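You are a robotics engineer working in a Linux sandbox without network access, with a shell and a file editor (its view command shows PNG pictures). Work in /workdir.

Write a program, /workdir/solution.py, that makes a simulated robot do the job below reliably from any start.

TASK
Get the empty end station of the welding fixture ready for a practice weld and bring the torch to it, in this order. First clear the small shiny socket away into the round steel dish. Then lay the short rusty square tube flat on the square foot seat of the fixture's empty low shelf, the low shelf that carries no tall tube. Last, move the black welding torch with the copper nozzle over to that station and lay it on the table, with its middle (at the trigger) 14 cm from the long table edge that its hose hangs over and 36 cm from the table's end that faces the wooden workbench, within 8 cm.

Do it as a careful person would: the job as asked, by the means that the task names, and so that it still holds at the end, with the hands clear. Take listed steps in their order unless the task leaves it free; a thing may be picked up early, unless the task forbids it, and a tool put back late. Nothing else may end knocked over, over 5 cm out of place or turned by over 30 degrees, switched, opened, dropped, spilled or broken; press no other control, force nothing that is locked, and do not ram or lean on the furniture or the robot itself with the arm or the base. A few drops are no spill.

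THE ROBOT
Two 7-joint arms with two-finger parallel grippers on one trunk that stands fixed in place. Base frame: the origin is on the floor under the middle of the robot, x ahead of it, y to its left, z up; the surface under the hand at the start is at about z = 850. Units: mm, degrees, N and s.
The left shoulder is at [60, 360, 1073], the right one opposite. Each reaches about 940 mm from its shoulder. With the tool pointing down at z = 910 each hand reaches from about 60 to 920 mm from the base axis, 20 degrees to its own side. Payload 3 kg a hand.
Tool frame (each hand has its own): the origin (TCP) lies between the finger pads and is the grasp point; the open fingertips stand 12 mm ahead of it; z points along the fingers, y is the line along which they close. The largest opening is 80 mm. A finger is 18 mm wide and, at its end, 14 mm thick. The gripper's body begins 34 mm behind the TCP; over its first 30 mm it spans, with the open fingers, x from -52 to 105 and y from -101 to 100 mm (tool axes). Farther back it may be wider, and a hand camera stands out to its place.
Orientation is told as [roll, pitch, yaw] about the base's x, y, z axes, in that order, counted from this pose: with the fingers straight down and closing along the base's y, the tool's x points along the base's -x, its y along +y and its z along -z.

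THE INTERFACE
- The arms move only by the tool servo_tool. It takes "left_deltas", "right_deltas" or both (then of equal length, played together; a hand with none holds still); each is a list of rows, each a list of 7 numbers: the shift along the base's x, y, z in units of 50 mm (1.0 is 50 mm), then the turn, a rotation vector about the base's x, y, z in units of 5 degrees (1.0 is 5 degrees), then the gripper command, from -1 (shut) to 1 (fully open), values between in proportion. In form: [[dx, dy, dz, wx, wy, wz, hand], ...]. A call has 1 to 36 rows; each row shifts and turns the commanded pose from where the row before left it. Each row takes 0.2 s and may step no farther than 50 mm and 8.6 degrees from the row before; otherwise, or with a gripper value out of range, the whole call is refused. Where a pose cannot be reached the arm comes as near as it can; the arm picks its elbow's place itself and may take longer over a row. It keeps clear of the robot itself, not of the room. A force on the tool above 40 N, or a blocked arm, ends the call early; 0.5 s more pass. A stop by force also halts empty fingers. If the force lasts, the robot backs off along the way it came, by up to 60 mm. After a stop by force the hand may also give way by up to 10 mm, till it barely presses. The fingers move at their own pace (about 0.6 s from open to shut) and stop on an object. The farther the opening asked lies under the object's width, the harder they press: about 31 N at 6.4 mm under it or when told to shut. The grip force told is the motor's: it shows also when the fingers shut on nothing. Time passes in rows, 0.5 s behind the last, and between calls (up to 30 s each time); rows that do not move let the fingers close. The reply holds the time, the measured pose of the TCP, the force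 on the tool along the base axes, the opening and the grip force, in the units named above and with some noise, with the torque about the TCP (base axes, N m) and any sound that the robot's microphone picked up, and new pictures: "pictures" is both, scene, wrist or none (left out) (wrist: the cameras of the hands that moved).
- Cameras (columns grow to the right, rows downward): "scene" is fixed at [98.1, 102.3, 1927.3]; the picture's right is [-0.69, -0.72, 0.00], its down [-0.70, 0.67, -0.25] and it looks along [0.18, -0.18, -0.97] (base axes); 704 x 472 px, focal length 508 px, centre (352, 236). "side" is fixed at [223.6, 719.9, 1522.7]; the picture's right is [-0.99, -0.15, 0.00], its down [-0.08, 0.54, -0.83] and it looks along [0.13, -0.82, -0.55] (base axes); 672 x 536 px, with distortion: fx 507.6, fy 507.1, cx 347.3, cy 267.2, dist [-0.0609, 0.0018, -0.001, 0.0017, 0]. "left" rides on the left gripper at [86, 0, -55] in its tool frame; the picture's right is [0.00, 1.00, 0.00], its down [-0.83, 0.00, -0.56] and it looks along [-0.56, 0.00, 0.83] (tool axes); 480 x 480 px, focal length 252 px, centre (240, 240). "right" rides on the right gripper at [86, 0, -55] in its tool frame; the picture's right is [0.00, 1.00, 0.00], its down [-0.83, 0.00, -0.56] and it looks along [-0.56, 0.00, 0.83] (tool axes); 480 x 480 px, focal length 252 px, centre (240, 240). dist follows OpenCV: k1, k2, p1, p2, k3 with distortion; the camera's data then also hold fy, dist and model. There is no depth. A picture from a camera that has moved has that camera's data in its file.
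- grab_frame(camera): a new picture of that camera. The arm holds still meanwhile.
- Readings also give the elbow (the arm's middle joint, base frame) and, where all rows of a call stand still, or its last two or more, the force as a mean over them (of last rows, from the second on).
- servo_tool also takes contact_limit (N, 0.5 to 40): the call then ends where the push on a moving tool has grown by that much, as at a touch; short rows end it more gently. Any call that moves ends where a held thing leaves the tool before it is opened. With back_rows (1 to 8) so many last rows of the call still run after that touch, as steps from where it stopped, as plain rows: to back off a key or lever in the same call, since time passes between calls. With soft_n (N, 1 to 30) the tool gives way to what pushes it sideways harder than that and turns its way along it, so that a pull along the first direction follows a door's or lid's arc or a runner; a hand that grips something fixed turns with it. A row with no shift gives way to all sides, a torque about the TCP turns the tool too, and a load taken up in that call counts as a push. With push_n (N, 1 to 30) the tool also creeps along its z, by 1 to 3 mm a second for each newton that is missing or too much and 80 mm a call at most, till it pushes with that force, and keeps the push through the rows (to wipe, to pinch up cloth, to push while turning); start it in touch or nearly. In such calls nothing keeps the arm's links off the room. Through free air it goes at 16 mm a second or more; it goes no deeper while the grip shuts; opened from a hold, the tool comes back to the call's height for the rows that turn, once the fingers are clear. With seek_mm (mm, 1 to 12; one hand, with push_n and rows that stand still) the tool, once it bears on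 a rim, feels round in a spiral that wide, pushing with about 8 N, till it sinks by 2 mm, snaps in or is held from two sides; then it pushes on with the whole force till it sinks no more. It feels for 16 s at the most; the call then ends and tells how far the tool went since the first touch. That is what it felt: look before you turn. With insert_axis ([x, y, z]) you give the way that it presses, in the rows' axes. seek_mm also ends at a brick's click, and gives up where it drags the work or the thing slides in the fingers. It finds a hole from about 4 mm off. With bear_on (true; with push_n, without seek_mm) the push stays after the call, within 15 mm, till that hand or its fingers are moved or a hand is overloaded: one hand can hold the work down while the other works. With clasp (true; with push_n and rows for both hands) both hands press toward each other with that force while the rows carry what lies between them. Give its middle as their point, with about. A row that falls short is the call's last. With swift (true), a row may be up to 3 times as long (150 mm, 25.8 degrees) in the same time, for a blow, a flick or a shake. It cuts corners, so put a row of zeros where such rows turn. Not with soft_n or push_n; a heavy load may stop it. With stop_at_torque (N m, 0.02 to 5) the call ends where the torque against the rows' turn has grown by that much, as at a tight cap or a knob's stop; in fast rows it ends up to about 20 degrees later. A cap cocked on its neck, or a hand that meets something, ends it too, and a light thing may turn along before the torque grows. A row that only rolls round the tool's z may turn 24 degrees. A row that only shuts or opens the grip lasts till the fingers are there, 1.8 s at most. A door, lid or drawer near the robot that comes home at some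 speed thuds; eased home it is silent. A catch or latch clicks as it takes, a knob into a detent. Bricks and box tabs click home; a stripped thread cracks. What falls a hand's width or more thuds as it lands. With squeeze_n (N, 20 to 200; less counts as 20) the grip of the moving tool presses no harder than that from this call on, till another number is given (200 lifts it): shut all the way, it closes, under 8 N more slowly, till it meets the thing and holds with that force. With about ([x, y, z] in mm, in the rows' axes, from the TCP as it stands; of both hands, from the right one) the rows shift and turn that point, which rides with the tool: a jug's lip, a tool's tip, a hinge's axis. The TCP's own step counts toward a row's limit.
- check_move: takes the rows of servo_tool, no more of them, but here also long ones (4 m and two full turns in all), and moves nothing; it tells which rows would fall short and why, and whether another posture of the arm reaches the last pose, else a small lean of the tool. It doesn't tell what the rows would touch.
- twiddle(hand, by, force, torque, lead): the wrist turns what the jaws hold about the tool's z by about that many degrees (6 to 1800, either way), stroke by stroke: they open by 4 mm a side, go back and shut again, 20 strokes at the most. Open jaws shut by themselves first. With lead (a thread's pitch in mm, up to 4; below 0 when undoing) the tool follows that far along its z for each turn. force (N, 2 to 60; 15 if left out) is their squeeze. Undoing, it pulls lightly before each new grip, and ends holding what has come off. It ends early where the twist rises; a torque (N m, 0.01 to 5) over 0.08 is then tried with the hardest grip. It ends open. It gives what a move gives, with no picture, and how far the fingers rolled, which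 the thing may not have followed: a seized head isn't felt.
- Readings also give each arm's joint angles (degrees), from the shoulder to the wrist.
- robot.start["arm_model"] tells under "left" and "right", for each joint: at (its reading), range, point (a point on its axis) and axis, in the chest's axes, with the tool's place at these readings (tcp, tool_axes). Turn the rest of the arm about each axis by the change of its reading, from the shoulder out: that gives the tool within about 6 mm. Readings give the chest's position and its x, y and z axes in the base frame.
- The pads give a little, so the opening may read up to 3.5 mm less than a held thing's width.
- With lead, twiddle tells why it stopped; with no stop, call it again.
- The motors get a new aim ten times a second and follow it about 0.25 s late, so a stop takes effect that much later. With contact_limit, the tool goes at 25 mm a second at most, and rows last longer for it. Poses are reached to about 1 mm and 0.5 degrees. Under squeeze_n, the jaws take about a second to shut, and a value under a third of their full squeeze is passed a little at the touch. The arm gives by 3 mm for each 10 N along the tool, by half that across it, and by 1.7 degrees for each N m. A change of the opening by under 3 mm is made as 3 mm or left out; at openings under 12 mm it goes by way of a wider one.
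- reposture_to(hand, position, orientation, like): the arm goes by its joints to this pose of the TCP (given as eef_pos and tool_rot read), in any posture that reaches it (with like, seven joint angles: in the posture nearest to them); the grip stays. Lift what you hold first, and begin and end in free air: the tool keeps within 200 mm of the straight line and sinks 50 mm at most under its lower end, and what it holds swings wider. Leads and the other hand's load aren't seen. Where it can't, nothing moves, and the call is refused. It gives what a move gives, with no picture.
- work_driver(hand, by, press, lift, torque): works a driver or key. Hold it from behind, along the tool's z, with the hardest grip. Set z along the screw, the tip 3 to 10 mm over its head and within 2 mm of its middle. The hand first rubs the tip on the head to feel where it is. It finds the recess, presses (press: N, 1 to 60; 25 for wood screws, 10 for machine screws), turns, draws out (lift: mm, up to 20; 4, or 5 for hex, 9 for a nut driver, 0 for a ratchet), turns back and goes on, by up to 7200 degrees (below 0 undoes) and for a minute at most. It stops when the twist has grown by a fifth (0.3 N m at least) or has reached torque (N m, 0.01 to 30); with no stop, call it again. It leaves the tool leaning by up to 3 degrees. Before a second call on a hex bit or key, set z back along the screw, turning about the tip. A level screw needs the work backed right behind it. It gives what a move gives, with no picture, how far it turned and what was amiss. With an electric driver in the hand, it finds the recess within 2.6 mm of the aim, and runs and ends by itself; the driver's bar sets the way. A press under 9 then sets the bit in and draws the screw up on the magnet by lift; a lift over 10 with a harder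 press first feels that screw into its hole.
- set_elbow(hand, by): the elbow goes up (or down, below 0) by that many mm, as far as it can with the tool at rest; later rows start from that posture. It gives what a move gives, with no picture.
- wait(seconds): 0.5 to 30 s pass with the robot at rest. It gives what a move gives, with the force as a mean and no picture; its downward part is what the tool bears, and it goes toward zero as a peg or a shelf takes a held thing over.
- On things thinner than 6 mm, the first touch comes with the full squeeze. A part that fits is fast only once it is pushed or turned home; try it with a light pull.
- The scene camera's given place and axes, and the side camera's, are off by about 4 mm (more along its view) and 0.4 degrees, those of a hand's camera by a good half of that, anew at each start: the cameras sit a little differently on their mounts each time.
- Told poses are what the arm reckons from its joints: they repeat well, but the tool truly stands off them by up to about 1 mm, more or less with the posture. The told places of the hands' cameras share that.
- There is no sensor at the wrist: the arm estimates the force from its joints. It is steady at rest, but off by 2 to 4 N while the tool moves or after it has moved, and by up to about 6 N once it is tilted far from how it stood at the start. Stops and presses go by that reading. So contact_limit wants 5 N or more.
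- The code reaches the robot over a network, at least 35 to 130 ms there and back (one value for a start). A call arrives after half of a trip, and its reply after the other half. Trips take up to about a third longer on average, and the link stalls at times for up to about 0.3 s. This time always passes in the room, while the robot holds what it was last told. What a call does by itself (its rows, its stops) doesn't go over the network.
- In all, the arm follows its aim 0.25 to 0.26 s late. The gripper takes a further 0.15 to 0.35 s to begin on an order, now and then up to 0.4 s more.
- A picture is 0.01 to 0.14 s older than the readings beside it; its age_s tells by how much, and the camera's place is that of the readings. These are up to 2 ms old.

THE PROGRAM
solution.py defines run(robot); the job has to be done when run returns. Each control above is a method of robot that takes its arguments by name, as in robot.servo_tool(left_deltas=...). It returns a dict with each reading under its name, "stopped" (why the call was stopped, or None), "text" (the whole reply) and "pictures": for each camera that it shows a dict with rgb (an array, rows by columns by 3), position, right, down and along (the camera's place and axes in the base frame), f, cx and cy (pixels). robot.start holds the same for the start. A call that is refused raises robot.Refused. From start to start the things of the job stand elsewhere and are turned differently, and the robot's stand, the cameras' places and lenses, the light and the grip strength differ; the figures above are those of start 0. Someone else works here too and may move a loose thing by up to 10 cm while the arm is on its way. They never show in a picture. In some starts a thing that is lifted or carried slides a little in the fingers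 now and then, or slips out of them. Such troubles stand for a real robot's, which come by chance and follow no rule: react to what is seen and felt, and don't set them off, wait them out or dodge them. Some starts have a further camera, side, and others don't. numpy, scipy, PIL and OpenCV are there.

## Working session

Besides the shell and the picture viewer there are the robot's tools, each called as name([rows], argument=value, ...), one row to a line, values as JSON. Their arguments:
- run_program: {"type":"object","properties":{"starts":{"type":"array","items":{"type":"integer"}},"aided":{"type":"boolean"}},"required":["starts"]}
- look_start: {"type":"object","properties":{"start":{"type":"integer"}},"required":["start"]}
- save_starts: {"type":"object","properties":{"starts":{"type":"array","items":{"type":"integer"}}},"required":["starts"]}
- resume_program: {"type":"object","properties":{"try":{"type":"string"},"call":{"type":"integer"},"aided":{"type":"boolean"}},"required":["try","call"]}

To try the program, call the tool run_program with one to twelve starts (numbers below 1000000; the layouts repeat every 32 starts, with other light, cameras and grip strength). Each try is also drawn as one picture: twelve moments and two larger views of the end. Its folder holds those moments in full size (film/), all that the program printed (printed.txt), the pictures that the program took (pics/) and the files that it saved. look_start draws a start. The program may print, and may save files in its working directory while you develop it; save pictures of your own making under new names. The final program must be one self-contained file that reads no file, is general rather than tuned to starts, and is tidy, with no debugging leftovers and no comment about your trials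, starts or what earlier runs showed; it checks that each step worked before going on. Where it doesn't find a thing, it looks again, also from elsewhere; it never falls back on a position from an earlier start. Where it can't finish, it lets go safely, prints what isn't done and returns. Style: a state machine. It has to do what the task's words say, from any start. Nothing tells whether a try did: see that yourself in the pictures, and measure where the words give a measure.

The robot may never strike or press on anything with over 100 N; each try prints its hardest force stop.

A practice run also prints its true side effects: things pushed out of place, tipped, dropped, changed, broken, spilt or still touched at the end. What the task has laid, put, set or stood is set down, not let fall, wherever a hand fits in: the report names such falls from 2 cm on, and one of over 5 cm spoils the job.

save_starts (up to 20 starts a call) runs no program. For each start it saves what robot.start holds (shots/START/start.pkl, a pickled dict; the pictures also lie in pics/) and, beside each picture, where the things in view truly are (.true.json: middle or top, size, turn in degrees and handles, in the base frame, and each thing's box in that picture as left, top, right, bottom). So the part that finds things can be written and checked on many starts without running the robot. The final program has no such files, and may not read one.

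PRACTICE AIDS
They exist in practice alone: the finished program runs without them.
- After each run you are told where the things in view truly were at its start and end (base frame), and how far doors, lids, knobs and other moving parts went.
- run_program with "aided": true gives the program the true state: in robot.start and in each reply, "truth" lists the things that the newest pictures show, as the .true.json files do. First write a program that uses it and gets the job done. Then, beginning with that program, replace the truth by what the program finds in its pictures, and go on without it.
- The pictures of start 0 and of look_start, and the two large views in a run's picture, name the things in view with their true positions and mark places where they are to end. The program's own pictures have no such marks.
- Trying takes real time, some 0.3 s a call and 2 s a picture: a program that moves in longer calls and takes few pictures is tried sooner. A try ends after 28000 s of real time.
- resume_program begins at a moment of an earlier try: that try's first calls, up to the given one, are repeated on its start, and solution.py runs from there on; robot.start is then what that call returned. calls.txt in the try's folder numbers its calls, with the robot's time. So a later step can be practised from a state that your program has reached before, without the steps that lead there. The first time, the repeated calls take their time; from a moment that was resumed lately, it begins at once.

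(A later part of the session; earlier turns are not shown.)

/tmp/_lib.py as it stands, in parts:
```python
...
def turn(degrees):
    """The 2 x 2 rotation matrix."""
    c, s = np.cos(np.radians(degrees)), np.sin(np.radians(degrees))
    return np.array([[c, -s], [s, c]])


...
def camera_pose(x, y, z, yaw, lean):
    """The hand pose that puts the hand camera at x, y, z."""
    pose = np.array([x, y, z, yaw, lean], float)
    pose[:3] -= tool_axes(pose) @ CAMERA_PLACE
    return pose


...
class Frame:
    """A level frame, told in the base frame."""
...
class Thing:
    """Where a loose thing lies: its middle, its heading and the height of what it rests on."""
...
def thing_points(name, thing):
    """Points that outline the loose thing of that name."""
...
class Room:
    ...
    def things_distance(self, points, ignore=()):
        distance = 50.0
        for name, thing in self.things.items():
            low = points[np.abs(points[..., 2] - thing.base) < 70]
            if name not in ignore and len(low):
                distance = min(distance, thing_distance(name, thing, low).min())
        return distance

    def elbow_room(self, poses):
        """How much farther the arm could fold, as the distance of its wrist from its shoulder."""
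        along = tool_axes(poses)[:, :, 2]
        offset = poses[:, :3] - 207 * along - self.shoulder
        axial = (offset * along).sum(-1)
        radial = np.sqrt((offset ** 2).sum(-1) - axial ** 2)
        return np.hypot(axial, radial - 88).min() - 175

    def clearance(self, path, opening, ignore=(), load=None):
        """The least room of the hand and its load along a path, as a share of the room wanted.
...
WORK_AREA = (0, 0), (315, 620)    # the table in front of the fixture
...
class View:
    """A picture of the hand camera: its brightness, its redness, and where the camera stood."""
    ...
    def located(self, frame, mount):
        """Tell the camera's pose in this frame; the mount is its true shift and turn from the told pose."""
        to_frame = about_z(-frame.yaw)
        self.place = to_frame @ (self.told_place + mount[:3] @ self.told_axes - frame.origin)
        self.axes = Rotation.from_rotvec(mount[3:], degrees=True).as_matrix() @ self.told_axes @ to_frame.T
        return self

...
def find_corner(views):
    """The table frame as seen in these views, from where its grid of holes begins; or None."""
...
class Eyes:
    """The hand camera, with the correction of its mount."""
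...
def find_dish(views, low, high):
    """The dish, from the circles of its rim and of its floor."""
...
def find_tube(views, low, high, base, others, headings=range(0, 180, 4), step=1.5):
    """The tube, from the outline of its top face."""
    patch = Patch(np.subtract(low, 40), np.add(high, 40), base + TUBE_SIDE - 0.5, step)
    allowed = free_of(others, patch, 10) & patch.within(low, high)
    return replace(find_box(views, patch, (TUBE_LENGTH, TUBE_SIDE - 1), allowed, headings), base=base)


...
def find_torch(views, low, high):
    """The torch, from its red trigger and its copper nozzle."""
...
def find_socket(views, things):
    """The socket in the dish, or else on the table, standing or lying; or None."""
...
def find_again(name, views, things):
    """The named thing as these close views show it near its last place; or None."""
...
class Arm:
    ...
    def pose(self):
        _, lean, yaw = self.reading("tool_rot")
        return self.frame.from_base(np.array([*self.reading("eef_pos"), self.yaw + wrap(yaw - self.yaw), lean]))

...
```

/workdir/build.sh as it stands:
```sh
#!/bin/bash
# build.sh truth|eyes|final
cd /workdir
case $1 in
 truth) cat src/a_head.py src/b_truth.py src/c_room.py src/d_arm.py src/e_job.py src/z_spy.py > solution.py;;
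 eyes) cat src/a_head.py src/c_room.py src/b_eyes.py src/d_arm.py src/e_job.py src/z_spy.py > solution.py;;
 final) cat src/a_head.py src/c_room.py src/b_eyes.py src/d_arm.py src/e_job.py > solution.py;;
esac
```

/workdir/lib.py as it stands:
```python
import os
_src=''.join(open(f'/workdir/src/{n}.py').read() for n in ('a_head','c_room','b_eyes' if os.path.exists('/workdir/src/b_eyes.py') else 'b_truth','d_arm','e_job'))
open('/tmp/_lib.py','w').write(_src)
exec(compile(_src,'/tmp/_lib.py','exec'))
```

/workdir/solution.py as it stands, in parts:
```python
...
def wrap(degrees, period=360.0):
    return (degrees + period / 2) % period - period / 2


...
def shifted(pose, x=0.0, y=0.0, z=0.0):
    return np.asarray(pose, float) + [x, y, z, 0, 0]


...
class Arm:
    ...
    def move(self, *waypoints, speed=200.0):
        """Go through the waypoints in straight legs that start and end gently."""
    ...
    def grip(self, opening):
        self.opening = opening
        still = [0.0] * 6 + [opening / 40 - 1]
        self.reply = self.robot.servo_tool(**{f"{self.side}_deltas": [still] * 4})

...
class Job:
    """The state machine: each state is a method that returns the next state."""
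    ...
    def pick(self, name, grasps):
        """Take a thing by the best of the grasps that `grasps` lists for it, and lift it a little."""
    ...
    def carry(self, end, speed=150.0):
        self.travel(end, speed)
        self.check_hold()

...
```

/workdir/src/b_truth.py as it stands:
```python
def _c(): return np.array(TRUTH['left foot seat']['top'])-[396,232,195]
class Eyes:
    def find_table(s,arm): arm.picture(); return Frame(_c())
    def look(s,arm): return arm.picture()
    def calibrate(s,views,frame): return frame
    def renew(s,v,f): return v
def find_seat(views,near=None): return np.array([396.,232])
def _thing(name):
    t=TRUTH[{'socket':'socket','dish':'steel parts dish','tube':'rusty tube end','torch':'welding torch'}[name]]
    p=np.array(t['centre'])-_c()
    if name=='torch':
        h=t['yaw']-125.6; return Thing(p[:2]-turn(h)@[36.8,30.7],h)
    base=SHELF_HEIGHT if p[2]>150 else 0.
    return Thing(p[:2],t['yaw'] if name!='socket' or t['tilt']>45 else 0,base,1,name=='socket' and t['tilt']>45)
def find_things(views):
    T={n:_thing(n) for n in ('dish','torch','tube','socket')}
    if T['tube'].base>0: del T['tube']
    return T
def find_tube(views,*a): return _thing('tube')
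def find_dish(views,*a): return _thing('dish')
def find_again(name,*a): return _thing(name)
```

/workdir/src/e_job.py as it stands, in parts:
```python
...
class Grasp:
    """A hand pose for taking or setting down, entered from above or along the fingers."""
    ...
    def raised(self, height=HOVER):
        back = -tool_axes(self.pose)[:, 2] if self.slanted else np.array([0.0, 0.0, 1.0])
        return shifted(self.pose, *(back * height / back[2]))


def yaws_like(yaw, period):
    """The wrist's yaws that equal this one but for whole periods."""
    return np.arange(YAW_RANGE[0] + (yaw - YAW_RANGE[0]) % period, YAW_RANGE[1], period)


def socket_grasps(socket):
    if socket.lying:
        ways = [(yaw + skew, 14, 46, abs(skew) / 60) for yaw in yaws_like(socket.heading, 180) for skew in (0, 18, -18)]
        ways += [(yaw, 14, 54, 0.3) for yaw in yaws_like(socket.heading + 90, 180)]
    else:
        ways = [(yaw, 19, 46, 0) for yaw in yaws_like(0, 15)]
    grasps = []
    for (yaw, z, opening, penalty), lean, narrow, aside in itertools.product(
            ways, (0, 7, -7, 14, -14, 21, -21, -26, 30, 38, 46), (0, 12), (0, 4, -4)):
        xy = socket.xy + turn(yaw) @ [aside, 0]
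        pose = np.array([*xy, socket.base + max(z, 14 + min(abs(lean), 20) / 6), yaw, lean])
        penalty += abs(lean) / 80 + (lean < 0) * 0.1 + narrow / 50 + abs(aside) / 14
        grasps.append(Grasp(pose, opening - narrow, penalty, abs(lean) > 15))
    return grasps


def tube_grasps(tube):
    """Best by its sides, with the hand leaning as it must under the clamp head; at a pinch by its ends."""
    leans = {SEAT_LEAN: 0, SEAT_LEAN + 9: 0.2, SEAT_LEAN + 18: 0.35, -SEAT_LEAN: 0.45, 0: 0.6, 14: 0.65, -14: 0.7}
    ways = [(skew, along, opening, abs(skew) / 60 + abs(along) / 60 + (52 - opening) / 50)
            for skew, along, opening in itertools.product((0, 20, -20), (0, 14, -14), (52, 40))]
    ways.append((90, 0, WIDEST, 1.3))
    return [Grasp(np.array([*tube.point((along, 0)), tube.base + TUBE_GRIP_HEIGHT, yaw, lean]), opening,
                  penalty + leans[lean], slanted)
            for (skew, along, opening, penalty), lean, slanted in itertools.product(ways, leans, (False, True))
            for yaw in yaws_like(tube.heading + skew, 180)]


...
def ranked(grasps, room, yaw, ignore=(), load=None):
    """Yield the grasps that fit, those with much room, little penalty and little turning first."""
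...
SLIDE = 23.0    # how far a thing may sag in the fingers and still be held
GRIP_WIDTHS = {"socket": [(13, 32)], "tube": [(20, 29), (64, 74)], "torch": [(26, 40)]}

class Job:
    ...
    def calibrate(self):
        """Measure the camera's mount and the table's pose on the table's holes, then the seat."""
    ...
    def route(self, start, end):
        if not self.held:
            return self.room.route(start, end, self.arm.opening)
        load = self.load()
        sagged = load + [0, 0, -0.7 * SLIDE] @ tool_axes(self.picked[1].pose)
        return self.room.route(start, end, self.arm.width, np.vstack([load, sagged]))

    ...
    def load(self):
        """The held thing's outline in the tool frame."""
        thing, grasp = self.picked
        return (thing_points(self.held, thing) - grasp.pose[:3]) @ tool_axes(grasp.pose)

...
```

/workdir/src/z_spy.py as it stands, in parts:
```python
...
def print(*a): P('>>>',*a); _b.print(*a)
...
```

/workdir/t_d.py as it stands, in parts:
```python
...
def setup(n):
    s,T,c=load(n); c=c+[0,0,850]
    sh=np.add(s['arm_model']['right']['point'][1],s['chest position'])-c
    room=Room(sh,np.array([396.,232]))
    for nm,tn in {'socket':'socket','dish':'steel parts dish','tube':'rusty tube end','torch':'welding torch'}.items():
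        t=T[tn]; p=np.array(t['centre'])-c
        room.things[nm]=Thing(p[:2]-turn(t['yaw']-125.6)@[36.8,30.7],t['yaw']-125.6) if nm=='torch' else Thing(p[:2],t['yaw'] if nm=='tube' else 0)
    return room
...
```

View /workdir/v/s1.png

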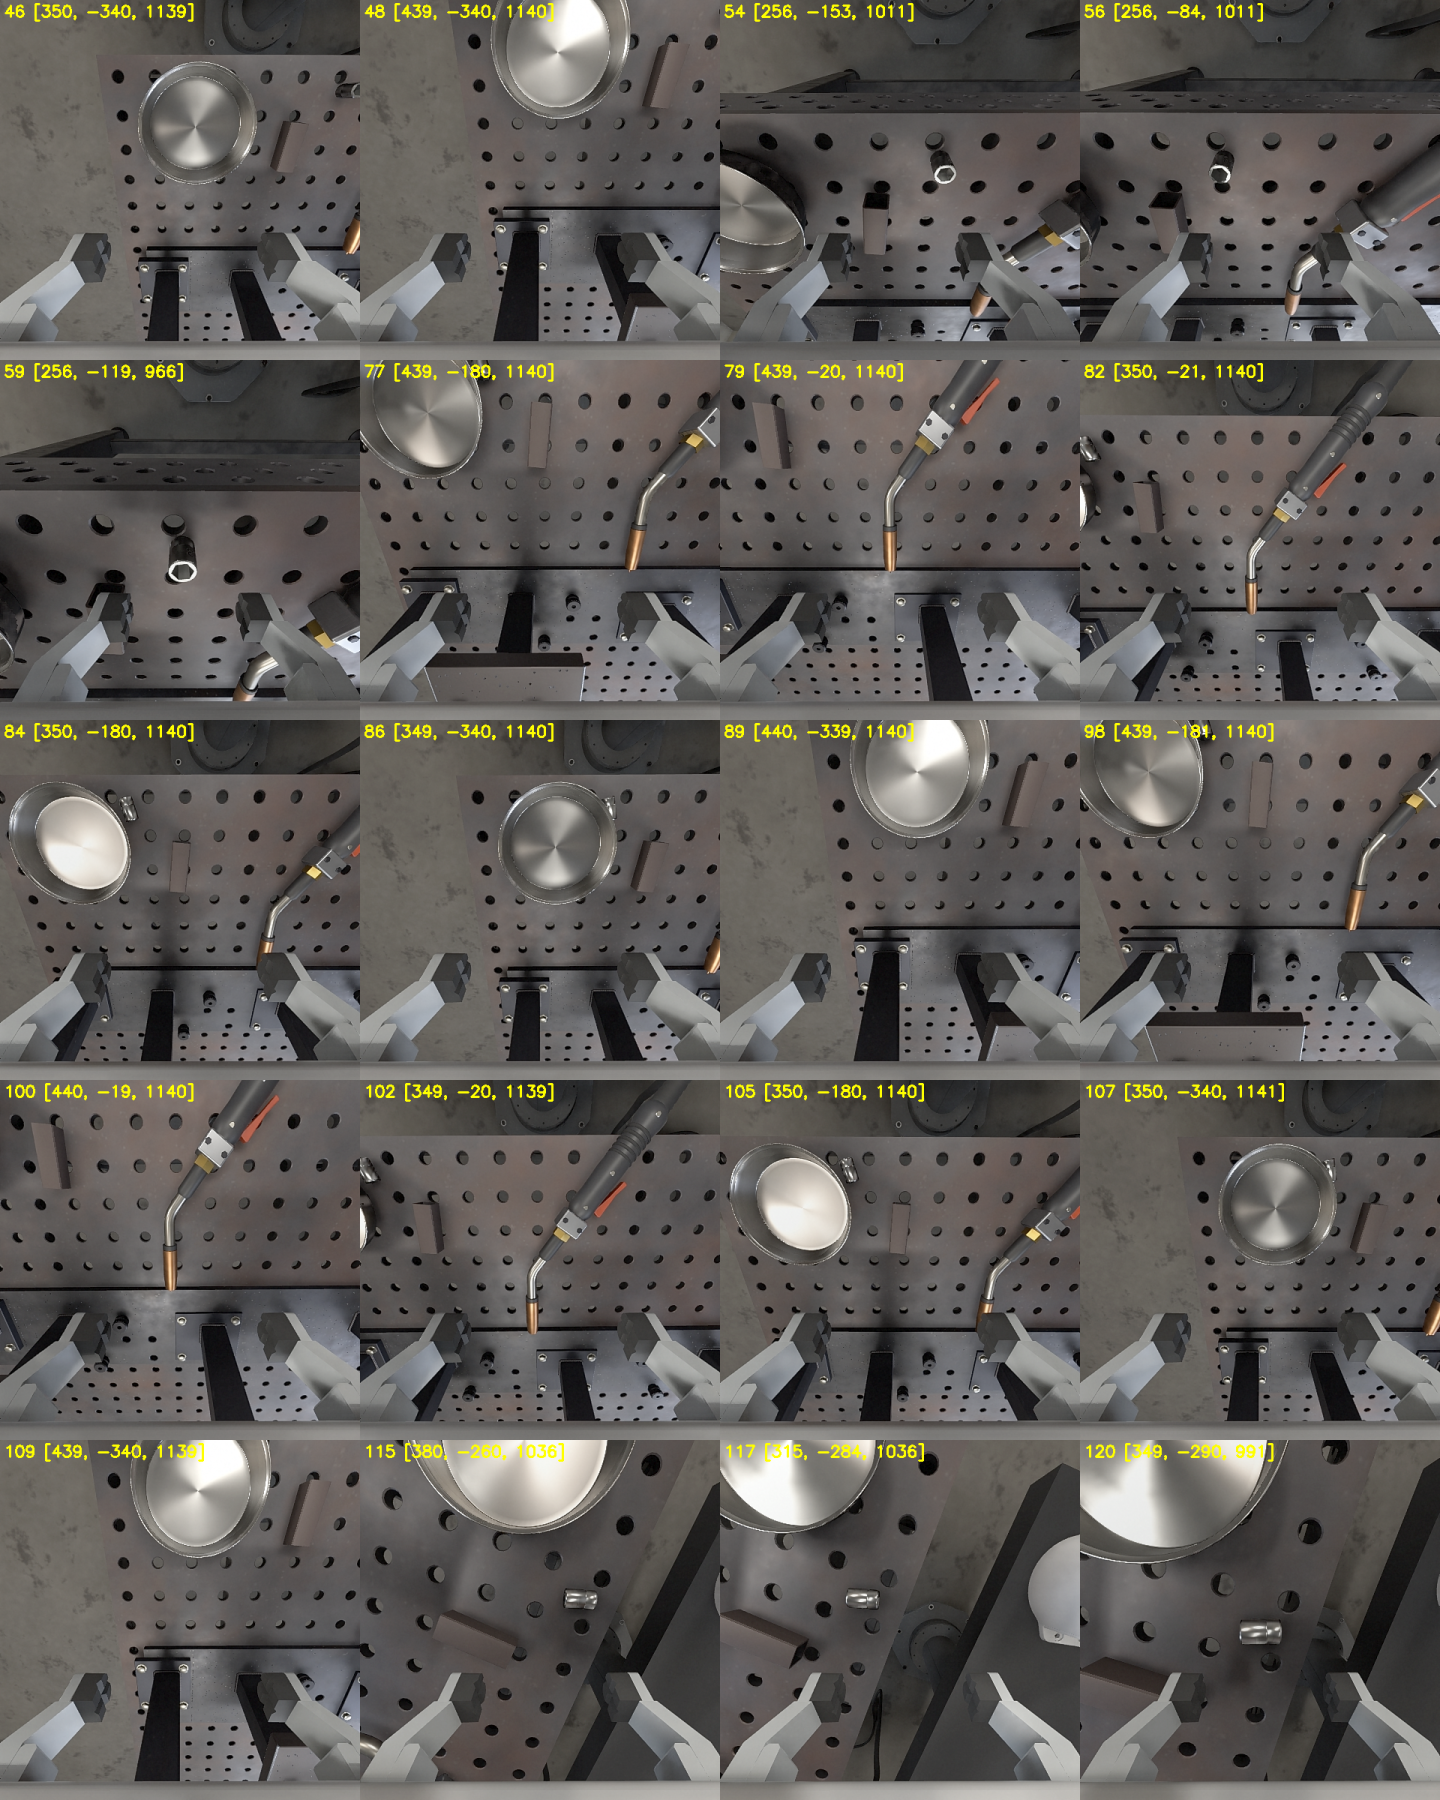

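```bash
cd /workdir && cat > t_f.py <<'EOF'
from t_d import *
def case(a):
    n,ang,r,skew=a
    room=setup(n); d=room.things['dish'].xy
    th=Thing(d+turn(ang)@[r,0],ang+90+skew,lying=True); room.things['socket']=th
    P=thing_points('socket',th)
    if th.xy.min()<12 or room.things_distance(P,['socket','dish'])<2: return ' '
    home=camera_pose(140,110,290,0,11)
    for g in itertools.islice(ranked(socket_grasps(th),room,0,['socket']),25):
        try: room.route(home,g.raised(),80)
        except Setback: continue
        return str(min(9,int(10*room.clearance([g.raised(),g.pose],g.opening,['socket']))))
    return '-'
if __name__=='__main__':
    with Pool(4) as P:
        for n in (13,0,2,5,9,18):
            print(n,setup(n).things['dish'].xy,' | '.join(''.join(P.map(case,[(n,a,r,k) for a in range(-30,211,20)])) for r,k in ((73,0),(73,-17),(76,0),(78,40),(80,90),(84,0))),flush=True)
EOF
time timeout 570 python3 t_f.py; nproc
```

```text
13 [ 89. 130.] 6556656565434 | 6566666565213 | 6666655665323 | 2222222222-11 | 8866688654  2 | 9955999952  2
0 [100.  92.] 6556656554311 | 6566666545312 | 66666666642-- | 2222222222--- | 86666666542-1 | 9575999941211
2 [153.  67.] 6555656566556 | 6556666566566 | 6666666666666 | 2222222222222 | 6556666666666 | 5555599999555
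5 [165.  81.] 6445656566556 | 6455666566566 | 6336666666666 | 2222222222222 | 6333666666666 | 5555559999858
9 [179.  64.] 6535656566556 | 6514566566566 | 6534666666666 | 2-22222222222 | 6333666666666 | 5555555955555
18 [ 85. 127.] 6556656543--1 | 6566666541--2 | 6666666631  - | 222222222-  - | 8866666421  1 | 99559997--  -
2
real	3m10.733s
user	6m7.519s
sys	0m1.281s
```

```bash
cd /workdir && cat > replay.py <<'EOF'
from lib import *
import json,glob
def pic(d,n):
    j=json.load(open(f'{d}/pics/{n:03d}_right.json')); j['rgb']=cv2.imread(f'{d}/pics/{n:03d}_right.png')[...,::-1]; return j
class A: pass
def calibrated(d):
    ns=sorted(int(f.split('/')[-1][:3]) for f in glob.glob(d+'/pics/*_right.png'))[1:]
    a=A(); a.frame=Frame(np.array([0,0,850.])); e=Eyes(a)
    V=lambda n,w=80: View(pic(d,n),w).located(a.frame,e.mount)
    a.frame=find_corner([V(n) for n in ns[:2]])
    e.calibrate([V(n) for n in ns[4:10]])
    return V,a.frame,ns
def stock(views):
    T={}
    T['dish']=find_dish(views,*WORK_AREA); T['torch']=find_torch(views,(-60,0),(380,780))
    t=find_tube(views,*WORK_AREA,0.0,T)
    if t.score>0.3: T['tube']=t
    s=find_socket(views,T)
    if s: T['socket']=s
    return T
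def show(T): return {k:(np.round(v.xy,1).tolist(),round(float(v.heading)),round(float(v.score),2),v.lying) for k,v in T.items()}
EOF
python3 - <<'EOF'
from replay import *
from t_d import setup
d='runs/018_start12589'; V,F,ns=calibrated(d); print(F)
for grp in ((77,79,82,84,86,89),(98,100,102,105,107,109)):
    T=stock([V(n) for n in grp]); print(show(T))
    room=setup(13); room.things=T; home=camera_pose(140,110,290,0,11)
    for g in itertools.islice(ranked(socket_grasps(T['socket']),room,0,['socket']),12):
        print('  ',g.pose.round(),g.opening,round(g.penalty,2),round(room.clearance([g.raised(),g.pose],g.opening,['socket']),2),round(room.elbow_room(np.array([g.raised(),g.pose]))))
print(show({'s':find_again('socket',[V(115,64),V(117,64)],T)}))
EOF
sed -n 62,100p runs/018_start12589/calls.txt | tr '\n' ';'
```

```text
Frame(origin=array([ 299.6658026 , -450.14702519,  850.0137204 ]), yaw=np.float64(-0.0011119453601986483))
{'dish': ([89.1, 130.4], 0, 0.44, False), 'torch': ([66.5, 502.6], -36, 0.91, False), 'tube': ([117.2, 266.6], 176, 0.51, False), 'socket': ([39.8, 202.4], 0, 0.17, True)}
{'dish': ([88.9, 130.2], 0, 0.44, False), 'torch': ([66.4, 502.9], -36, 0.91, False), 'tube': ([117.1, 266.7], 176, 0.51, False), 'socket': ([40.0, 199.4], 20, 0.18, True)}
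   [ 39. 203.  17. 110.  21.] 54 0.85 0.7 50
   [ 39. 203.  17. -70. -21.] 54 0.95 0.7 50
   [ 39. 203.  17. -70. -26.] 54 1.01 0.6 55
   [ 39. 203.  17. 110.  21.] 42 1.09 0.68 50
   [ 40. 199.  17. 110.  21.] 54 0.56 0.31 49
   [ 39. 203.  17. 110.  30.] 54 0.96 0.53 60
   [ 39. 203.  17. -70. -21.] 42 1.19 0.68 50
   [ 40. 199.  17. -70. -21.] 54 0.66 0.31 49
   [ 39. 203.  17. -70. -26.] 42 1.25 0.59 55
   [ 40. 199.  17. 110.  21.] 42 0.8 0.3 49
   [ 39. 203.  17. 110.  30.] 42 1.2 0.52 60
   [ 40. 199.  17. -70. -26.] 54 0.73 0.22 54
{'s': ([39.3, 198.7], 15, 0.34, True)}
62 95.6 s grab_frame;63 97.8 s servo_tool;64 97.9 s grab_frame;65 99.6 s servo_tool;66 99.7 s grab_frame;67 101.9 s servo_tool;68 102.0 s grab_frame;69 104.3 s servo_tool;70 104.4 s grab_frame;71 106.1 s servo_tool;72 106.2 s grab_frame;73 113.2 s check_move;74 115.0 s servo_tool;75 117.2 s servo_tool;76 118.7 s servo_tool;77 119.6 s set_elbow;78 120.6 s servo_tool;79 120.7 s grab_frame;80 123.0 s servo_tool;81 123.1 s grab_frame;82 124.7 s servo_tool;83 124.8 s grab_frame;84 127.1 s servo_tool;85 127.2 s grab_frame;86 129.4 s servo_tool;87 129.6 s grab_frame;88 131.2 s servo_tool;89 131.3 s grab_frame;90 140.5 s check_move;91 142.3 s servo_tool;92 148.4 s servo_tool;93 148.5 s grab_frame;94 149.9 s servo_tool;95 150.0 s grab_frame;96 151.7 s check_move;97 153.2 s servo_tool;98 153.3 s grab_frame;99 155.2 s servo_tool;100 158.0 s servo_tool;
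```

```bash
cd /workdir && cat > surveys.py <<'EOF'
from replay import *
import sys
for d in sys.argv[1:]:
    V,F,ns=calibrated(d); print(d)
    P={n:np.array(json.load(open(f'{d}/pics/{n:03d}_right.json'))['position'])-F.origin for n in ns}
    for i,n in enumerate(ns[:-5]):
        if np.abs(P[n]-[140,270,290]).max()<6 and np.abs(P[ns[i+1]]-[140,430,290]).max()<6:
            T=stock([V(k) for k in ns[i:i+6]]); T.pop('torch'); print('  ',n,show(T))
EOF
python3 surveys.py runs/018_start2021 runs/018_start3342 runs/018_start5984
```

```text
runs/018_start2021
   36 {'dish': ([163.8, 80.8], 0, 0.48, False), 'tube': ([158.8, 255.2], 104, 0.54, False), 'socket': ([200.4, 319.2], 0, 0.47, False)}
   83 {'dish': ([163.8, 81.0], 0, 0.48, False), 'tube': ([158.9, 255.4], 104, 0.54, False), 'socket': ([163.4, 82.1], 0, 0.24, False)}
   128 {'dish': ([163.8, 81.0], 0, 0.49, False), 'tube': ([73.2, 219.2], 12, 0.45, False), 'socket': ([163.4, 81.9], 0, 0.24, False)}
   166 {'dish': ([163.7, 80.9], 0, 0.48, False), 'tube': ([73.6, 219.0], 16, 0.46, False), 'socket': ([163.5, 82.0], 0, 0.25, False)}
   207 {'dish': ([163.8, 80.9], 0, 0.49, False), 'socket': ([163.3, 82.2], 0, 0.22, False)}
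   255 {'dish': ([163.8, 80.9], 0, 0.48, False), 'socket': ([163.2, 82.0], 0, 0.23, False)}
runs/018_start3342
   35 {'dish': ([151.4, 65.3], 0, 0.48, False), 'tube': ([115.8, 235.9], 32, 0.51, False), 'socket': ([26.6, 244.0], 0, 0.41, False)}
   80 {'dish': ([151.6, 65.4], 0, 0.49, False), 'tube': ([115.8, 235.9], 32, 0.5, False), 'socket': ([150.9, 66.1], 0, 0.28, False)}
   119 {'dish': ([151.3, 65.2], 0, 0.48, False), 'tube': ([133.7, 231.2], 160, 0.54, False), 'socket': ([150.7, 65.8], 0, 0.28, False)}
   161 {'dish': ([151.6, 65.1], 0, 0.48, False), 'tube': ([159.8, 236.2], 52, 0.51, False), 'socket': ([150.8, 65.8], 0, 0.29, False)}
   204 {'dish': ([151.6, 65.5], 0, 0.48, False), 'socket': ([150.8, 65.9], 0, 0.27, False)}
   251 {'dish': ([151.5, 65.4], 0, 0.48, False), 'socket': ([150.9, 66.0], 0, 0.28, False)}
runs/018_start5984
   36 {'dish': ([100.7, 91.6], 0, 0.43, False), 'tube': ([113.6, 304.2], 52, 0.42, False), 'socket': ([43.8, 214.1], 0, 0.42, False)}
   84 {'dish': ([169.5, 141.5], 0, 0.46, False), 'tube': ([113.6, 304.1], 52, 0.42, False), 'socket': ([170.0, 140.1], 0, 0.28, False)}
   125 {'dish': ([169.6, 141.6], 0, 0.47, False), 'tube': ([130.6, 285.1], 88, 0.48, False), 'socket': ([169.7, 140.3], 0, 0.29, False)}
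   161 {'dish': ([169.5, 141.5], 0, 0.47, False), 'tube': ([141.2, 285.6], 84, 0.51, False), 'socket': ([169.8, 140.3], 0, 0.27, False)}
   203 {'dish': ([169.6, 141.5], 0, 0.47, False), 'tube': ([151.6, 292.4], 16, 0.43, False), 'socket': ([169.9, 140.2], 0, 0.27, False)}
   240 {'dish': ([169.7, 141.6], 0, 0.47, False), 'tube': ([119.3, 299.1], 88, 0.43, False), 'socket': ([169.8, 140.2], 0, 0.29, False)}
   278 {'dish': ([169.6, 141.6], 0, 0.47, False), 'tube': ([139.5, 324.8], 120, 0.52, False), 'socket': ([169.8, 140.1], 0, 0.28, False)}
   322 {'dish': ([169.8, 141.6], 0, 0.47, False), 'socket': ([170.1, 140.2], 0, 0.25, False)}
   367 {'dish': ([169.6, 141.8], 0, 0.47, False), 'socket': ([169.8, 140.2], 0, 0.27, False)}
```

```bash
cd /workdir && python3 - <<'EOF'
p='src/e_job.py'; s=open(p).read()
old=s[s.index('def socket_grasps(socket):'):s.index('def tube_grasps(tube):')]
new='''def socket_grasps(socket):
    """Best by its round side; on its side also by its ends."""
    if socket.lying:
        ways = [(yaw + skew, 14, opening, penalty + abs(skew) / 60)
                for across, opening, penalty in ((0, 46, 0), (90, 54, 0.3))
                for yaw in yaws_like(socket.heading + across, 180) for skew in (0, 18, -18)]
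        asides = (0, 4, -4, 7, -7)
    else:
        ways = [(yaw, 19, 46, 0) for yaw in yaws_like(0, 15)]
        asides = (0, 4, -4)
    grasps = []
    for (yaw, z, opening, penalty), lean, narrow, aside in itertools.product(
            ways, (0, 7, -7, 14, -14, 21, -21, -26, 30, 38, 46), (0, 12), asides):
        xy = socket.xy + turn(yaw) @ [aside, 0]
        pose = np.array([*xy, socket.base + max(z, 14 + min(abs(lean), 20) / 6), yaw, lean])
        penalty += abs(lean) / 80 + (lean < 0) * 0.1 + narrow / 50 + abs(aside) / 14
        grasps.append(Grasp(pose, opening - narrow, penalty, abs(lean) > 15))
    return grasps


'''
s=s.replace(old,new).replace('"socket": [(13, 32)]','"socket": [(13, 35)]')
open(p,'w').write(s)
EOF
sed -i 's/for n in (13,0,2,5,9,18)/for n in (13,0,18)/' t_f.py; time timeout 570 python3 t_f.py; python3 - <<'EOF'
from t_d import *
import time
room=setup(13); room.things['socket']=th=Thing(np.array([39.8,202.4]),0,lying=True); t=time.process_time()
for g in itertools.islice(ranked(socket_grasps(th),room,0,['socket']),4): print(g.pose.round(),g.opening,round(room.clearance([g.raised(),g.pose],g.opening,['socket']),2),round(time.process_time()-t,1))
EOF
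```

```text
13 [ 89. 130.] 6556656565434 | 6566666565213 | 6666655665323 | 3333333334313 | 9866699954  2 | 9955999952  2
0 [100.  92.] 6556656554311 | 6566666545312 | 66666666642-- | 333333333422- | 9666699954211 | 9575999941211
18 [ 85. 127.] 6556656543--1 | 6566666541--2 | 6666666631  - | 3333333422  - | 9866699422  1 | 995599974-  -
[ 39. 206.  17. 108.  21.] 54 0.91 2.6
[ 39. 206.  17. -72. -21.] 54 0.91 2.8
[ 38. 209.  17. 108.  21.] 54 1.0 2.8
[ 38. 209.  17. -72. -26.] 54 1.1 2.9
real	3m17.219s
user	6m16.860s
sys	0m0.829s
```

```bash
cd /workdir && cat odd.py odd2.py
```

```text
# dev: make odd states, then let the job go on
_survey=Job.survey; _N=[0]
def _odd(self):
    nxt=_survey(self)
    if _N[0]: return nxt
    _N[0]=1; TAG[0]='odd'
    so=self.room.things['socket']
    self.pick('socket',lambda s:[g for g in socket_grasps(s) if g.pose[4]>=30])
    best=max(((x,y) for x in (100,140,180) for y in range(200,420,20)),key=lambda p:self.room.things_distance(np.array([[*p,15.]])))
    rng=np.random.default_rng(int(so.xy[0]))
    self.carry(np.array([*best,120,rng.uniform(-60,60),-26]))
    self.arm.move(np.array([*best,42,self.arm.pose[3],-26]))
    self.arm.grip(50); self.held=None; self.arm.move(shifted(self.arm.pose,z=80))
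    return self.survey
_odd.__name__='survey'; Job.survey=_odd
# dev: tumble the socket into the dish near its wall, survey, end
_survey=Job.survey; _N=[0]
def _odd(self):
    nxt=_survey(self)
    if _N[0]==1: return None
    TAG[0]='odd'
    self.pick('socket',socket_grasps)
    d=self.room.things['dish'].xy; rng=np.random.default_rng(int(d[0]*10))
    a=rng.uniform(0,360); yaw=self.arm.pose[3]; xy=d+turn(a)@[46,0]
    self.carry(np.array([*xy,110,a if a<250 else a-360,0]))
    self.arm.move(np.array([*xy,85,self.arm.pose[3],25]))
    self.arm.grip(50); self.held=None; self.arm.move(shifted(self.arm.pose,z=40)); _N[0]=1
    return self.survey
_odd.__name__='survey'; Job.survey=_odd
```

```bash
cd /workdir && cat > odd6.py <<'EOF'
# dev: tip the socket over beside the dish, then allow only the most awkward of the new grasps
_ip=Job.in_place; Job.in_place=lambda self,name: name!='socket' or _ip(self,name)
_sg=socket_grasps
def socket_grasps(s):
    g=_sg(s)
    if s.lying: g=[x for x in g if abs(abs(wrap(x.pose[3]-s.heading-90,180))-18)<1 and np.linalg.norm(x.pose[:2]-s.xy)>6]
    return g
_survey=Job.survey; _N=[0]
def _odd(self):
    nxt=_survey(self)
    if _N[0]: return nxt
    _N[0]=1; TAG[0]='odd'
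    self.pick('socket',lambda s:[g for g in _sg(s) if g.pose[4]>=30])
    d=self.room.things['dish'].xy
    a=max((60,75,90,105),key=lambda a:self.room.things_distance(np.array([[*(d+turn(a)@[100,0]),15.]]),['dish'])); xy=d+turn(a)@[100,0]
    self.carry(np.array([*xy,120,a,-26]))
    self.arm.move(np.array([*xy,50,a,-26]))
    self.arm.grip(50); self.held=None; self.arm.move(shifted(self.arm.pose,z=80))
    return self.survey
_odd.__name__='survey'; Job.survey=_odd
EOF
./build.sh eyes; cat odd6.py >> solution.py; python3 -m py_compile solution.py && echo ok
```

```text
ok
```

run_program(starts=[96,99,102,103], aided=true)

```text
start 96: the program ran to its end; ended at 391 s after 259 calls; force stops 0; side effects: none; picture: runs/019_start96/film.png
truly, at the start (base frame, mm): socket middle [294.0, -136.0, 864.0], turned 19.0 degrees; steel parts dish middle [350.0, -258.0, 871.0], turned 24.0 degrees; rusty tube end middle [363.0, -46.0, 863.0], turned 51.0 degrees; left foot seat top [646.0, -118.0, 1045.0], turned 90.0 degrees; welding torch middle [350.0, 130.0, 868.0], turned 77.0 degrees; welding table rear corner top [385.0, -140.0, 850.0], turned 90.0 degrees; middle clamp bar middle [686.0, 162.0, 1182.0], turned to 0.0 degrees (shut -1.0, open 82.0); welding fixture middle [663.0, 152.0, 1156.0], turned 90.0 degrees; mitred upright middle [646.0, 419.0, 1299.0], turned -90.0 degrees; middle clamp lever middle [822.0, 162.0, 1168.0], turned to -0.0 degrees (shut 0.0, open 58.0); gas nozzle middle [484.0, 8.0, 872.0], turned 77.0 degrees; foot plate middle [641.0, 426.0, 1048.0], turned 90.0 degrees; torch trigger middle [321.0, 154.0, 867.0], slid to -0.0 (shut 0.0, open 5.0)
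truly, at the end (base frame, mm): socket middle [377.0, -181.0, 858.0], turned 33.0 degrees; steel parts dish middle [350.0, -258.0, 871.0], turned 24.0 degrees; rusty tube end middle [363.0, -46.0, 863.0], turned 51.0 degrees; left foot seat top [646.0, -118.0, 1045.0], turned 90.0 degrees; welding torch middle [350.0, 130.0, 868.0], turned 77.0 degrees; welding table rear corner top [385.0, -140.0, 850.0], turned 90.0 degrees; gas nozzle middle [484.0, 8.0, 872.0], turned 77.0 degrees; torch trigger middle [321.0, 154.0, 867.0], slid to -0.0 (shut 0.0, open 5.0); knurled table bolt middle [625.0, -25.0, 862.0], turned 90.0 degrees; welding fixture middle [663.0, 152.0, 1156.0], turned 90.0 degrees; mitred upright middle [646.0, 419.0, 1299.0], turned -90.0 degrees; middle clamp bar middle [686.0, 162.0, 1182.0], turned to 0.0 degrees (shut -1.0, open 82.0); knurled table bolt middle [725.0, -75.0, 862.0], turned 90.0 degrees; foot plate middle [641.0, 426.0, 1048.0], turned 90.0 degrees
truly, parts that move: middle clamp bar turns from -1 (shut) to 82 (open) degrees: 0 at the start, 0 to 0 on the way, 0 at the end; middle clamp lever turns from 0 (shut) to 58 (open) degrees: -0 at the start, -0 to -0 on the way, -0 at the end; torch trigger slides from 0 (shut) to 5 (open) mm: -0 at the start, -0 to -0 on the way, -0 at the end
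the socket is not to be seen
pick_socket: the socket does not show where it was seen
pick_socket: the hand met something on its way down to the socket
pick_socket: the socket does not show where it was seen
the socket is not to be seen
too many times in the state miss
Not done: the socket is not seen in the dish.

start 99: the program ran to its end; ended at 235 s after 142 calls; force stops 0; side effects: none; picture: runs/019_start99/film.png
truly, at the start (base frame, mm): socket middle [513.0, 36.0, 864.0], turned 28.0 degrees; steel parts dish middle [448.0, -240.0, 871.0], turned 4.0 degrees; rusty tube end middle [329.0, -75.0, 863.0], turned 158.0 degrees; left foot seat top [696.0, -68.0, 1045.0], turned 90.0 degrees; welding torch middle [413.0, 204.0, 868.0], turned 90.0 degrees; welding table rear corner top [435.0, -90.0, 850.0], turned 90.0 degrees; middle clamp bar middle [736.0, 212.0, 1182.0], turned to 0.0 degrees (shut -1.0, open 82.0); mitred upright middle [696.0, 469.0, 1299.0], turned -90.0 degrees; left clamp lever middle [721.0, -246.0, 1381.0], turned to -0.0 degrees (shut 0.0, open 58.0); welding fixture middle [713.0, 202.0, 1156.0], turned 90.0 degrees; left clamp bar middle [737.0, -112.0, 1381.0], turned to 0.0 degrees (shut -1.0, open 82.0); foot plate middle [691.0, 476.0, 1048.0], turned 90.0 degrees; middle clamp lever middle [872.0, 212.0, 1168.0], turned to -0.0 degrees (shut 0.0, open 58.0); knurled table bolt middle [675.0, 325.0, 862.0], turned 90.0 degrees; gas nozzle middle [571.0, 115.0, 872.0], turned 90.0 degrees; knurled table bolt middle [775.0, 375.0, 862.0], turned 90.0 degrees
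truly, at the end (base frame, mm): socket middle [448.0, -245.0, 872.0], turned 92.0 degrees; steel parts dish middle [448.0, -240.0, 871.0], turned 4.0 degrees; rusty tube end middle [329.0, -75.0, 863.0], turned 158.0 degrees; left foot seat top [696.0, -68.0, 1045.0], turned 90.0 degrees; welding torch middle [413.0, 204.0, 868.0], turned 90.0 degrees; welding table rear corner top [435.0, -90.0, 850.0], turned 90.0 degrees; gas nozzle middle [571.0, 115.0, 872.0], turned 90.0 degrees; knurled table bolt middle [675.0, 25.0, 862.0], turned 90.0 degrees; welding fixture middle [713.0, 202.0, 1156.0], turned 90.0 degrees; torch trigger middle [380.0, 221.0, 867.0], slid to -0.0 (shut 0.0, open 5.0); middle clamp bar middle [736.0, 212.0, 1182.0], turned to 0.0 degrees (shut -1.0, open 82.0); mitred upright middle [696.0, 469.0, 1299.0], turned -90.0 degrees; left clamp bar middle [737.0, -112.0, 1381.0], turned to 0.0 degrees (shut -1.0, open 82.0); knurled table bolt middle [775.0, -25.0, 862.0], turned 90.0 degrees; left clamp lever middle [721.0, -246.0, 1381.0], turned to -0.0 degrees (shut 0.0, open 58.0)
truly, parts that move: middle clamp bar turns from -1 (shut) to 82 (open) degrees: 0 at the start, 0 to 0 on the way, 0 at the end; left clamp lever turns from 0 (shut) to 58 (open) degrees: -0 at the start, -0 to -0 on the way, -0 at the end; left clamp bar turns from -1 (shut) to 82 (open) degrees: 0 at the start, 0 to 0 on the way, 0 at the end; middle clamp lever turns from 0 (shut) to 58 (open) degrees: -0 at the start, -0 to -0 on the way, -0 at the end; torch trigger slides from 0 (shut) to 5 (open) mm: -0 at the start, -0 to -0 on the way, -0 at the end
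pick_socket: the socket does not show where it was seen
Done.

start 102: the program ran to its end; ended at 227 s after 138 calls; force stops 0; side effects: none; picture: runs/019_start102/film.png
truly, at the start (base frame, mm): socket middle [326.0, -206.0, 864.0], turned -87.0 degrees; steel parts dish middle [414.0, -328.0, 871.0], turned 102.0 degrees; rusty tube end middle [507.0, -57.0, 863.0], turned -109.0 degrees; left foot seat top [696.0, -168.0, 1045.0], turned 90.0 degrees; welding torch middle [413.0, 104.0, 868.0], turned 90.0 degrees; welding table rear corner top [435.0, -190.0, 850.0], turned 90.0 degrees; middle clamp bar middle [736.0, 112.0, 1182.0], turned to 0.0 degrees (shut -1.0, open 82.0); welding fixture middle [713.0, 102.0, 1156.0], turned 90.0 degrees; mitred upright middle [696.0, 369.0, 1299.0], turned -90.0 degrees; left clamp bar middle [737.0, -212.0, 1381.0], turned to 0.0 degrees (shut -1.0, open 82.0); foot plate middle [691.0, 376.0, 1048.0], turned 90.0 degrees; middle clamp lever middle [872.0, 112.0, 1168.0], turned to -0.0 degrees (shut 0.0, open 58.0); torch trigger middle [380.0, 121.0, 867.0], slid to -0.0 (shut 0.0, open 5.0); gas nozzle middle [571.0, 14.0, 872.0], turned 90.0 degrees
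truly, at the end (base frame, mm): socket middle [414.0, -325.0, 873.0], turned 127.0 degrees; steel parts dish middle [414.0, -328.0, 871.0], turned 102.0 degrees; rusty tube end middle [507.0, -57.0, 863.0], turned -109.0 degrees; left foot seat top [696.0, -168.0, 1045.0], turned 90.0 degrees; welding torch middle [413.0, 104.0, 868.0], turned 90.0 degrees; welding table rear corner top [435.0, -190.0, 850.0], turned 90.0 degrees; gas nozzle middle [571.0, 14.0, 872.0], turned 90.0 degrees; knurled table bolt middle [675.0, -75.0, 862.0], turned 90.0 degrees; welding fixture middle [713.0, 102.0, 1156.0], turned 90.0 degrees; torch trigger middle [380.0, 121.0, 867.0], slid to -0.0 (shut 0.0, open 5.0); middle clamp bar middle [736.0, 112.0, 1182.0], turned to 0.0 degrees (shut -1.0, open 82.0); left clamp bar middle [737.0, -212.0, 1381.0], turned to 0.0 degrees (shut -1.0, open 82.0); knurled table bolt middle [775.0, -125.0, 862.0], turned 90.0 degrees; mitred upright middle [696.0, 369.0, 1299.0], turned -90.0 degrees
truly, parts that move: middle clamp bar turns from -1 (shut) to 82 (open) degrees: 0 at the start, 0 to 0 on the way, 0 at the end; left clamp bar turns from -1 (shut) to 82 (open) degrees: 0 at the start, 0 to 0 on the way, 0 at the end; middle clamp lever turns from 0 (shut) to 58 (open) degrees: -0 at the start, -0 to -0 on the way, -0 at the end; torch trigger slides from 0 (shut) to 5 (open) mm: -0 at the start, -0 to -0 on the way, -0 at the end
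pick_socket: the socket does not show where it was seen
Done.

start 103: the program ran to its end; ended at 131 s after 75 calls; force stops 0; side effects: none; picture: runs/019_start103/film.png
truly, at the start (base frame, mm): socket middle [490.0, -141.0, 864.0], turned 126.0 degrees; steel parts dish middle [345.0, -190.0, 871.0], turned -92.0 degrees; rusty tube end middle [378.0, 50.0, 863.0], turned -39.0 degrees; left foot seat top [646.0, -18.0, 1045.0], turned 90.0 degrees; welding torch middle [355.0, 237.0, 868.0], turned 81.0 degrees; welding table rear corner top [385.0, -40.0, 850.0], turned 90.0 degrees; left clamp lever middle [671.0, -197.0, 1381.0], turned to -0.0 degrees (shut 0.0, open 58.0); left clamp bar middle [687.0, -62.0, 1381.0], turned to 0.0 degrees (shut -1.0, open 82.0); middle clamp bar middle [686.0, 262.0, 1182.0], turned to 0.0 degrees (shut -1.0, open 82.0); welding fixture middle [663.0, 252.0, 1156.0], turned 90.0 degrees; mitred upright middle [646.0, 519.0, 1299.0], turned -90.0 degrees; middle clamp lever middle [822.0, 262.0, 1168.0], turned to -0.0 degrees (shut 0.0, open 58.0)
truly, at the end (base frame, mm): socket middle [301.0, -171.0, 872.0], turned 126.0 degrees; steel parts dish middle [345.0, -190.0, 871.0], turned -92.0 degrees; rusty tube end middle [378.0, 50.0, 863.0], turned -39.0 degrees; left foot seat top [646.0, -18.0, 1045.0], turned 90.0 degrees; welding torch middle [355.0, 237.0, 868.0], turned 81.0 degrees; welding table rear corner top [385.0, -40.0, 850.0], turned 90.0 degrees; gas nozzle middle [497.0, 124.0, 872.0], turned 81.0 degrees; torch trigger middle [325.0, 259.0, 867.0], slid to -0.0 (shut 0.0, open 5.0); knurled table bolt middle [625.0, 75.0, 862.0], turned 90.0 degrees; mitred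 upright middle [646.0, 519.0, 1299.0], turned -90.0 degrees; welding fixture middle [663.0, 252.0, 1156.0], turned 90.0 degrees; middle clamp bar middle [686.0, 262.0, 1182.0], turned to 0.0 degrees (shut -1.0, open 82.0); left clamp bar middle [687.0, -62.0, 1381.0], turned to 0.0 degrees (shut -1.0, open 82.0); foot plate middle [641.0, 526.0, 1048.0], turned 90.0 degrees; knurled table bolt middle [725.0, 25.0, 862.0], turned 90.0 degrees; left clamp lever middle [671.0, -197.0, 1381.0], turned to -0.0 degrees (shut 0.0, open 58.0)
truly, parts that move: left clamp lever turns from 0 (shut) to 58 (open) degrees: -0 at the start, -0 to -0 on the way, -0 at the end; left clamp bar turns from -1 (shut) to 82 (open) degrees: 0 at the start, 0 to 0 on the way, 0 at the end; middle clamp bar turns from -1 (shut) to 82 (open) degrees: 0 at the start, 0 to 0 on the way, 0 at the end; middle clamp lever turns from 0 (shut) to 58 (open) degrees: -0 at the start, -0 to -0 on the way, -0 at the end; torch trigger slides from 0 (shut) to 5 (open) mm: -0 at the start, -0 to -0 on the way, -0 at the end
survey: the move was stopped (stopped in row 11 (right hand): the held thing left the tool; the commanded pose is now the measured one)
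Done.
```

```bash
cd /workdir && for s in 96 99 102 103; do echo == $s; sed -n '/STATE survey/,$p' runs/019_start$s/log.txt | grep -E 'STATE|truth (so|di)|>>>|find_lying| w (1|2|3)[0-9]\.' | cut -c1-110 | awk '/ w /{if(w++)next} !/ w /{if(/STATE/)w=0} {print}' | tail -32; done
```

```text
== 96
STATE pick_socket
     find_lying_socket 2 ([112.1, 170.6], 80.0, 0.0, '0.13')
     find_lying_socket 1 ([120.4, 169.4], 105.0, 0.0, '0.13')
>>> pick_socket: the hand met something on its way down to the socket
STATE recover
STATE survey
     find_lying_socket 6 ([148.9, 145.3], 140.0, 14.0, '0.03')
     find_lying_socket 6 ([126.4, 172.9], 130.0, 0.0, '0.17')
STATE pick_socket
     find_lying_socket 2 ([126.0, 170.8], 125.0, 0.0, '0.15')
>>> pick_socket: the socket does not show where it was seen
STATE recover
STATE survey
     find_lying_socket 6 ([149.0, 145.0], 140.0, 14.0, '0.03')
     find_lying_socket 6 ([126.4, 172.1], 130.0, 0.0, '0.16')
     find_lying_socket 7 ([54.3, 37.9], 140.0, 14.0, '0.02')
     find_lying_socket 7 ([124.3, 172.1], 120.0, 0.0, '0.14')
     find_lying_socket 7 ([149.4, 51.6], 50.0, 14.0, '0.03')
     find_lying_socket 7 ([268.5, 367.4], 100.0, 0.0, '0.11')
STATE miss
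>>> the socket is not to be seen
STATE survey
     find_lying_socket 6 ([148.7, 145.3], 140.0, 14.0, '0.03')
     find_lying_socket 6 ([121.2, 174.0], 90.0, 0.0, '0.15')
     find_lying_socket 7 ([154.0, 127.7], 130.0, 14.0, '0.03')
     find_lying_socket 7 ([126.7, 173.6], 130.0, 0.0, '0.14')
     find_lying_socket 7 ([151.0, 52.9], 40.0, 14.0, '0.02')
     find_lying_socket 7 ([269.5, 367.4], 100.0, 0.0, '0.10')
>>> too many times in the state miss
STATE give_up
STATE finish
>>> Not done: the socket is not seen in the dish.
== 99
      truth so [189.0, 329.0, 245.0] 25.0 0
      truth so [192.0, 240.0, 246.0] -42.0 28
      truth so [200.0, 150.0, 247.0] -103.0 56
      truth so [200.0, 149.0, 118.0] -104.0 56
      truth so [199.0, 149.0, 48.0] -103.0 56
      truth so [161.0, 153.0, 8.0] 80.0 90
STATE survey
     find_lying_socket 6 ([201.2, 93.8], 130.0, 14.0, '0.02')
     find_lying_socket 6 ([162.2, 152.0], 170.0, 0.0, '0.22')
STATE pick_socket
     find_lying_socket 2 ([160.2, 152.9], 175.0, 0.0, '0.16')
>>> pick_socket: the socket does not show where it was seen
STATE recover
STATE survey
     find_lying_socket 6 ([200.9, 93.5], 130.0, 14.0, '0.02')
     find_lying_socket 6 ([162.9, 152.1], 170.0, 0.0, '0.22')
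STATE pick_socket
     find_lying_socket 2 ([159.9, 152.5], 175.0, 0.0, '0.17')
     find_lying_socket 1 ([159.8, 157.9], 150.0, 0.0, '0.10')
      truth so [163.0, 154.0, 9.0] 99.0 89
   117 196.7 r [162.6, 157.8, 15.4] [0.1, 7.2, 98.2] w 27.6 F [0.1, -0.9, 1.5] q [22, 8, 7, 144, -14, 32, -57]
      truth so [162.0, 154.0, 50.0] 99.0 89
STATE place_socket
      truth so [162.0, 154.0, 76.0] 99.0 89
   120 199.8 r [161.8, 158.1, 82.5] [0.1, 6.6, 98.2] w 27.6 F [-0.2, -1.3, -1.7] q [22, -2, 8, 143, -9, 42, -6
      truth so [148.0, 54.0, 77.0] 90.0 89
      truth so [148.0, 55.0, 48.0] 91.0 89
      truth so [148.0, 55.0, 22.0] 90.0 89
STATE survey
     find_lying_socket 6 ([149.1, 54.7], 0.0, 14.0, '0.15')
STATE finish
>>> Done.
== 102
   51 79.4 r [24.8, 194.3, 19.0] [-0.1, 29.9, 59.8] w 18.9 F [0.0, -1.6, 1.1] q [2, -3, 34, 154, -12, 56, -14]
      truth so [35.0, 212.0, 38.0] -83.0 1
      truth so [172.0, 173.0, 104.0] -67.0 55
      truth so [172.0, 172.0, 34.0] -67.0 56
      truth so [133.0, 188.0, 9.0] 138.0 90
STATE survey
     find_lying_socket 6 ([167.8, 103.0], 130.0, 14.0, '0.03')
     find_lying_socket 6 ([133.1, 186.3], 40.0, 0.0, '0.22')
STATE pick_socket
     find_lying_socket 2 ([130.2, 190.5], 35.0, 0.0, '0.26')
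     find_lying_socket 1 ([133.5, 184.1], 40.0, 0.0, '0.25')
>>> pick_socket: the socket does not show where it was seen
STATE recover
STATE survey
     find_lying_socket 6 ([167.9, 113.9], 110.0, 14.0, '0.04')
     find_lying_socket 6 ([134.9, 191.0], 40.0, 0.0, '0.20')
STATE pick_socket
     find_lying_socket 2 ([129.8, 190.7], 30.0, 0.0, '0.24')
     find_lying_socket 1 ([133.0, 184.2], 40.0, 0.0, '0.25')
      truth so [131.0, 188.0, 9.0] 139.0 90
   110 164.7 r [131.0, 184.2, 14.4] [0.2, -0.1, -78.0] w 32.1 F [-1.5, -0.4, 0.5] q [-13, -1, 34, 157, 0, 24, 
      truth so [130.0, 188.0, 50.0] 139.0 90
STATE place_socket
      truth so [131.0, 188.0, 78.0] 139.0 90
   113 167.9 r [131.8, 184.3, 83.2] [-0.3, -0.1, -78.0] w 32.1 F [-0.7, -0.8, -0.7] q [-12, -14, 35, 155, 13, 
      truth so [113.0, 75.0, 77.0] 127.0 91
      truth so [114.0, 76.0, 50.0] 127.0 91
      truth so [115.0, 75.0, 23.0] 128.0 90
STATE survey
     find_lying_socket 6 ([113.5, 75.0], 40.0, 14.0, '0.10')
STATE finish
>>> Done.
== 103
STATE survey
     find_lying_socket 6 ([149.1, 97.3], 120.0, 14.0, '0.03')
   53 91.9 r [240.2, 108.5, 19.1] [-0.1, 30.1, 164.9] w 18.6 F [-0.7, 0.3, 1.6] q [25, 9, 0, 144, -81, 19, -63
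      truth so [215.0, 115.0, 56.0] 126.0 0
      truth so [216.0, 115.0, 245.0] 126.0 0
      truth so [71.0, 90.0, 24.0] 6.0 84
>>> survey: the move was stopped (stopped in row 11 (right hand): the held thing left the tool; the commanded 
STATE recover
      truth so [51.0, 79.0, 22.0] 126.0 90
STATE survey
     find_lying_socket 6 ([50.1, 78.2], 30.0, 14.0, '0.14')
STATE finish
>>> Done.
```

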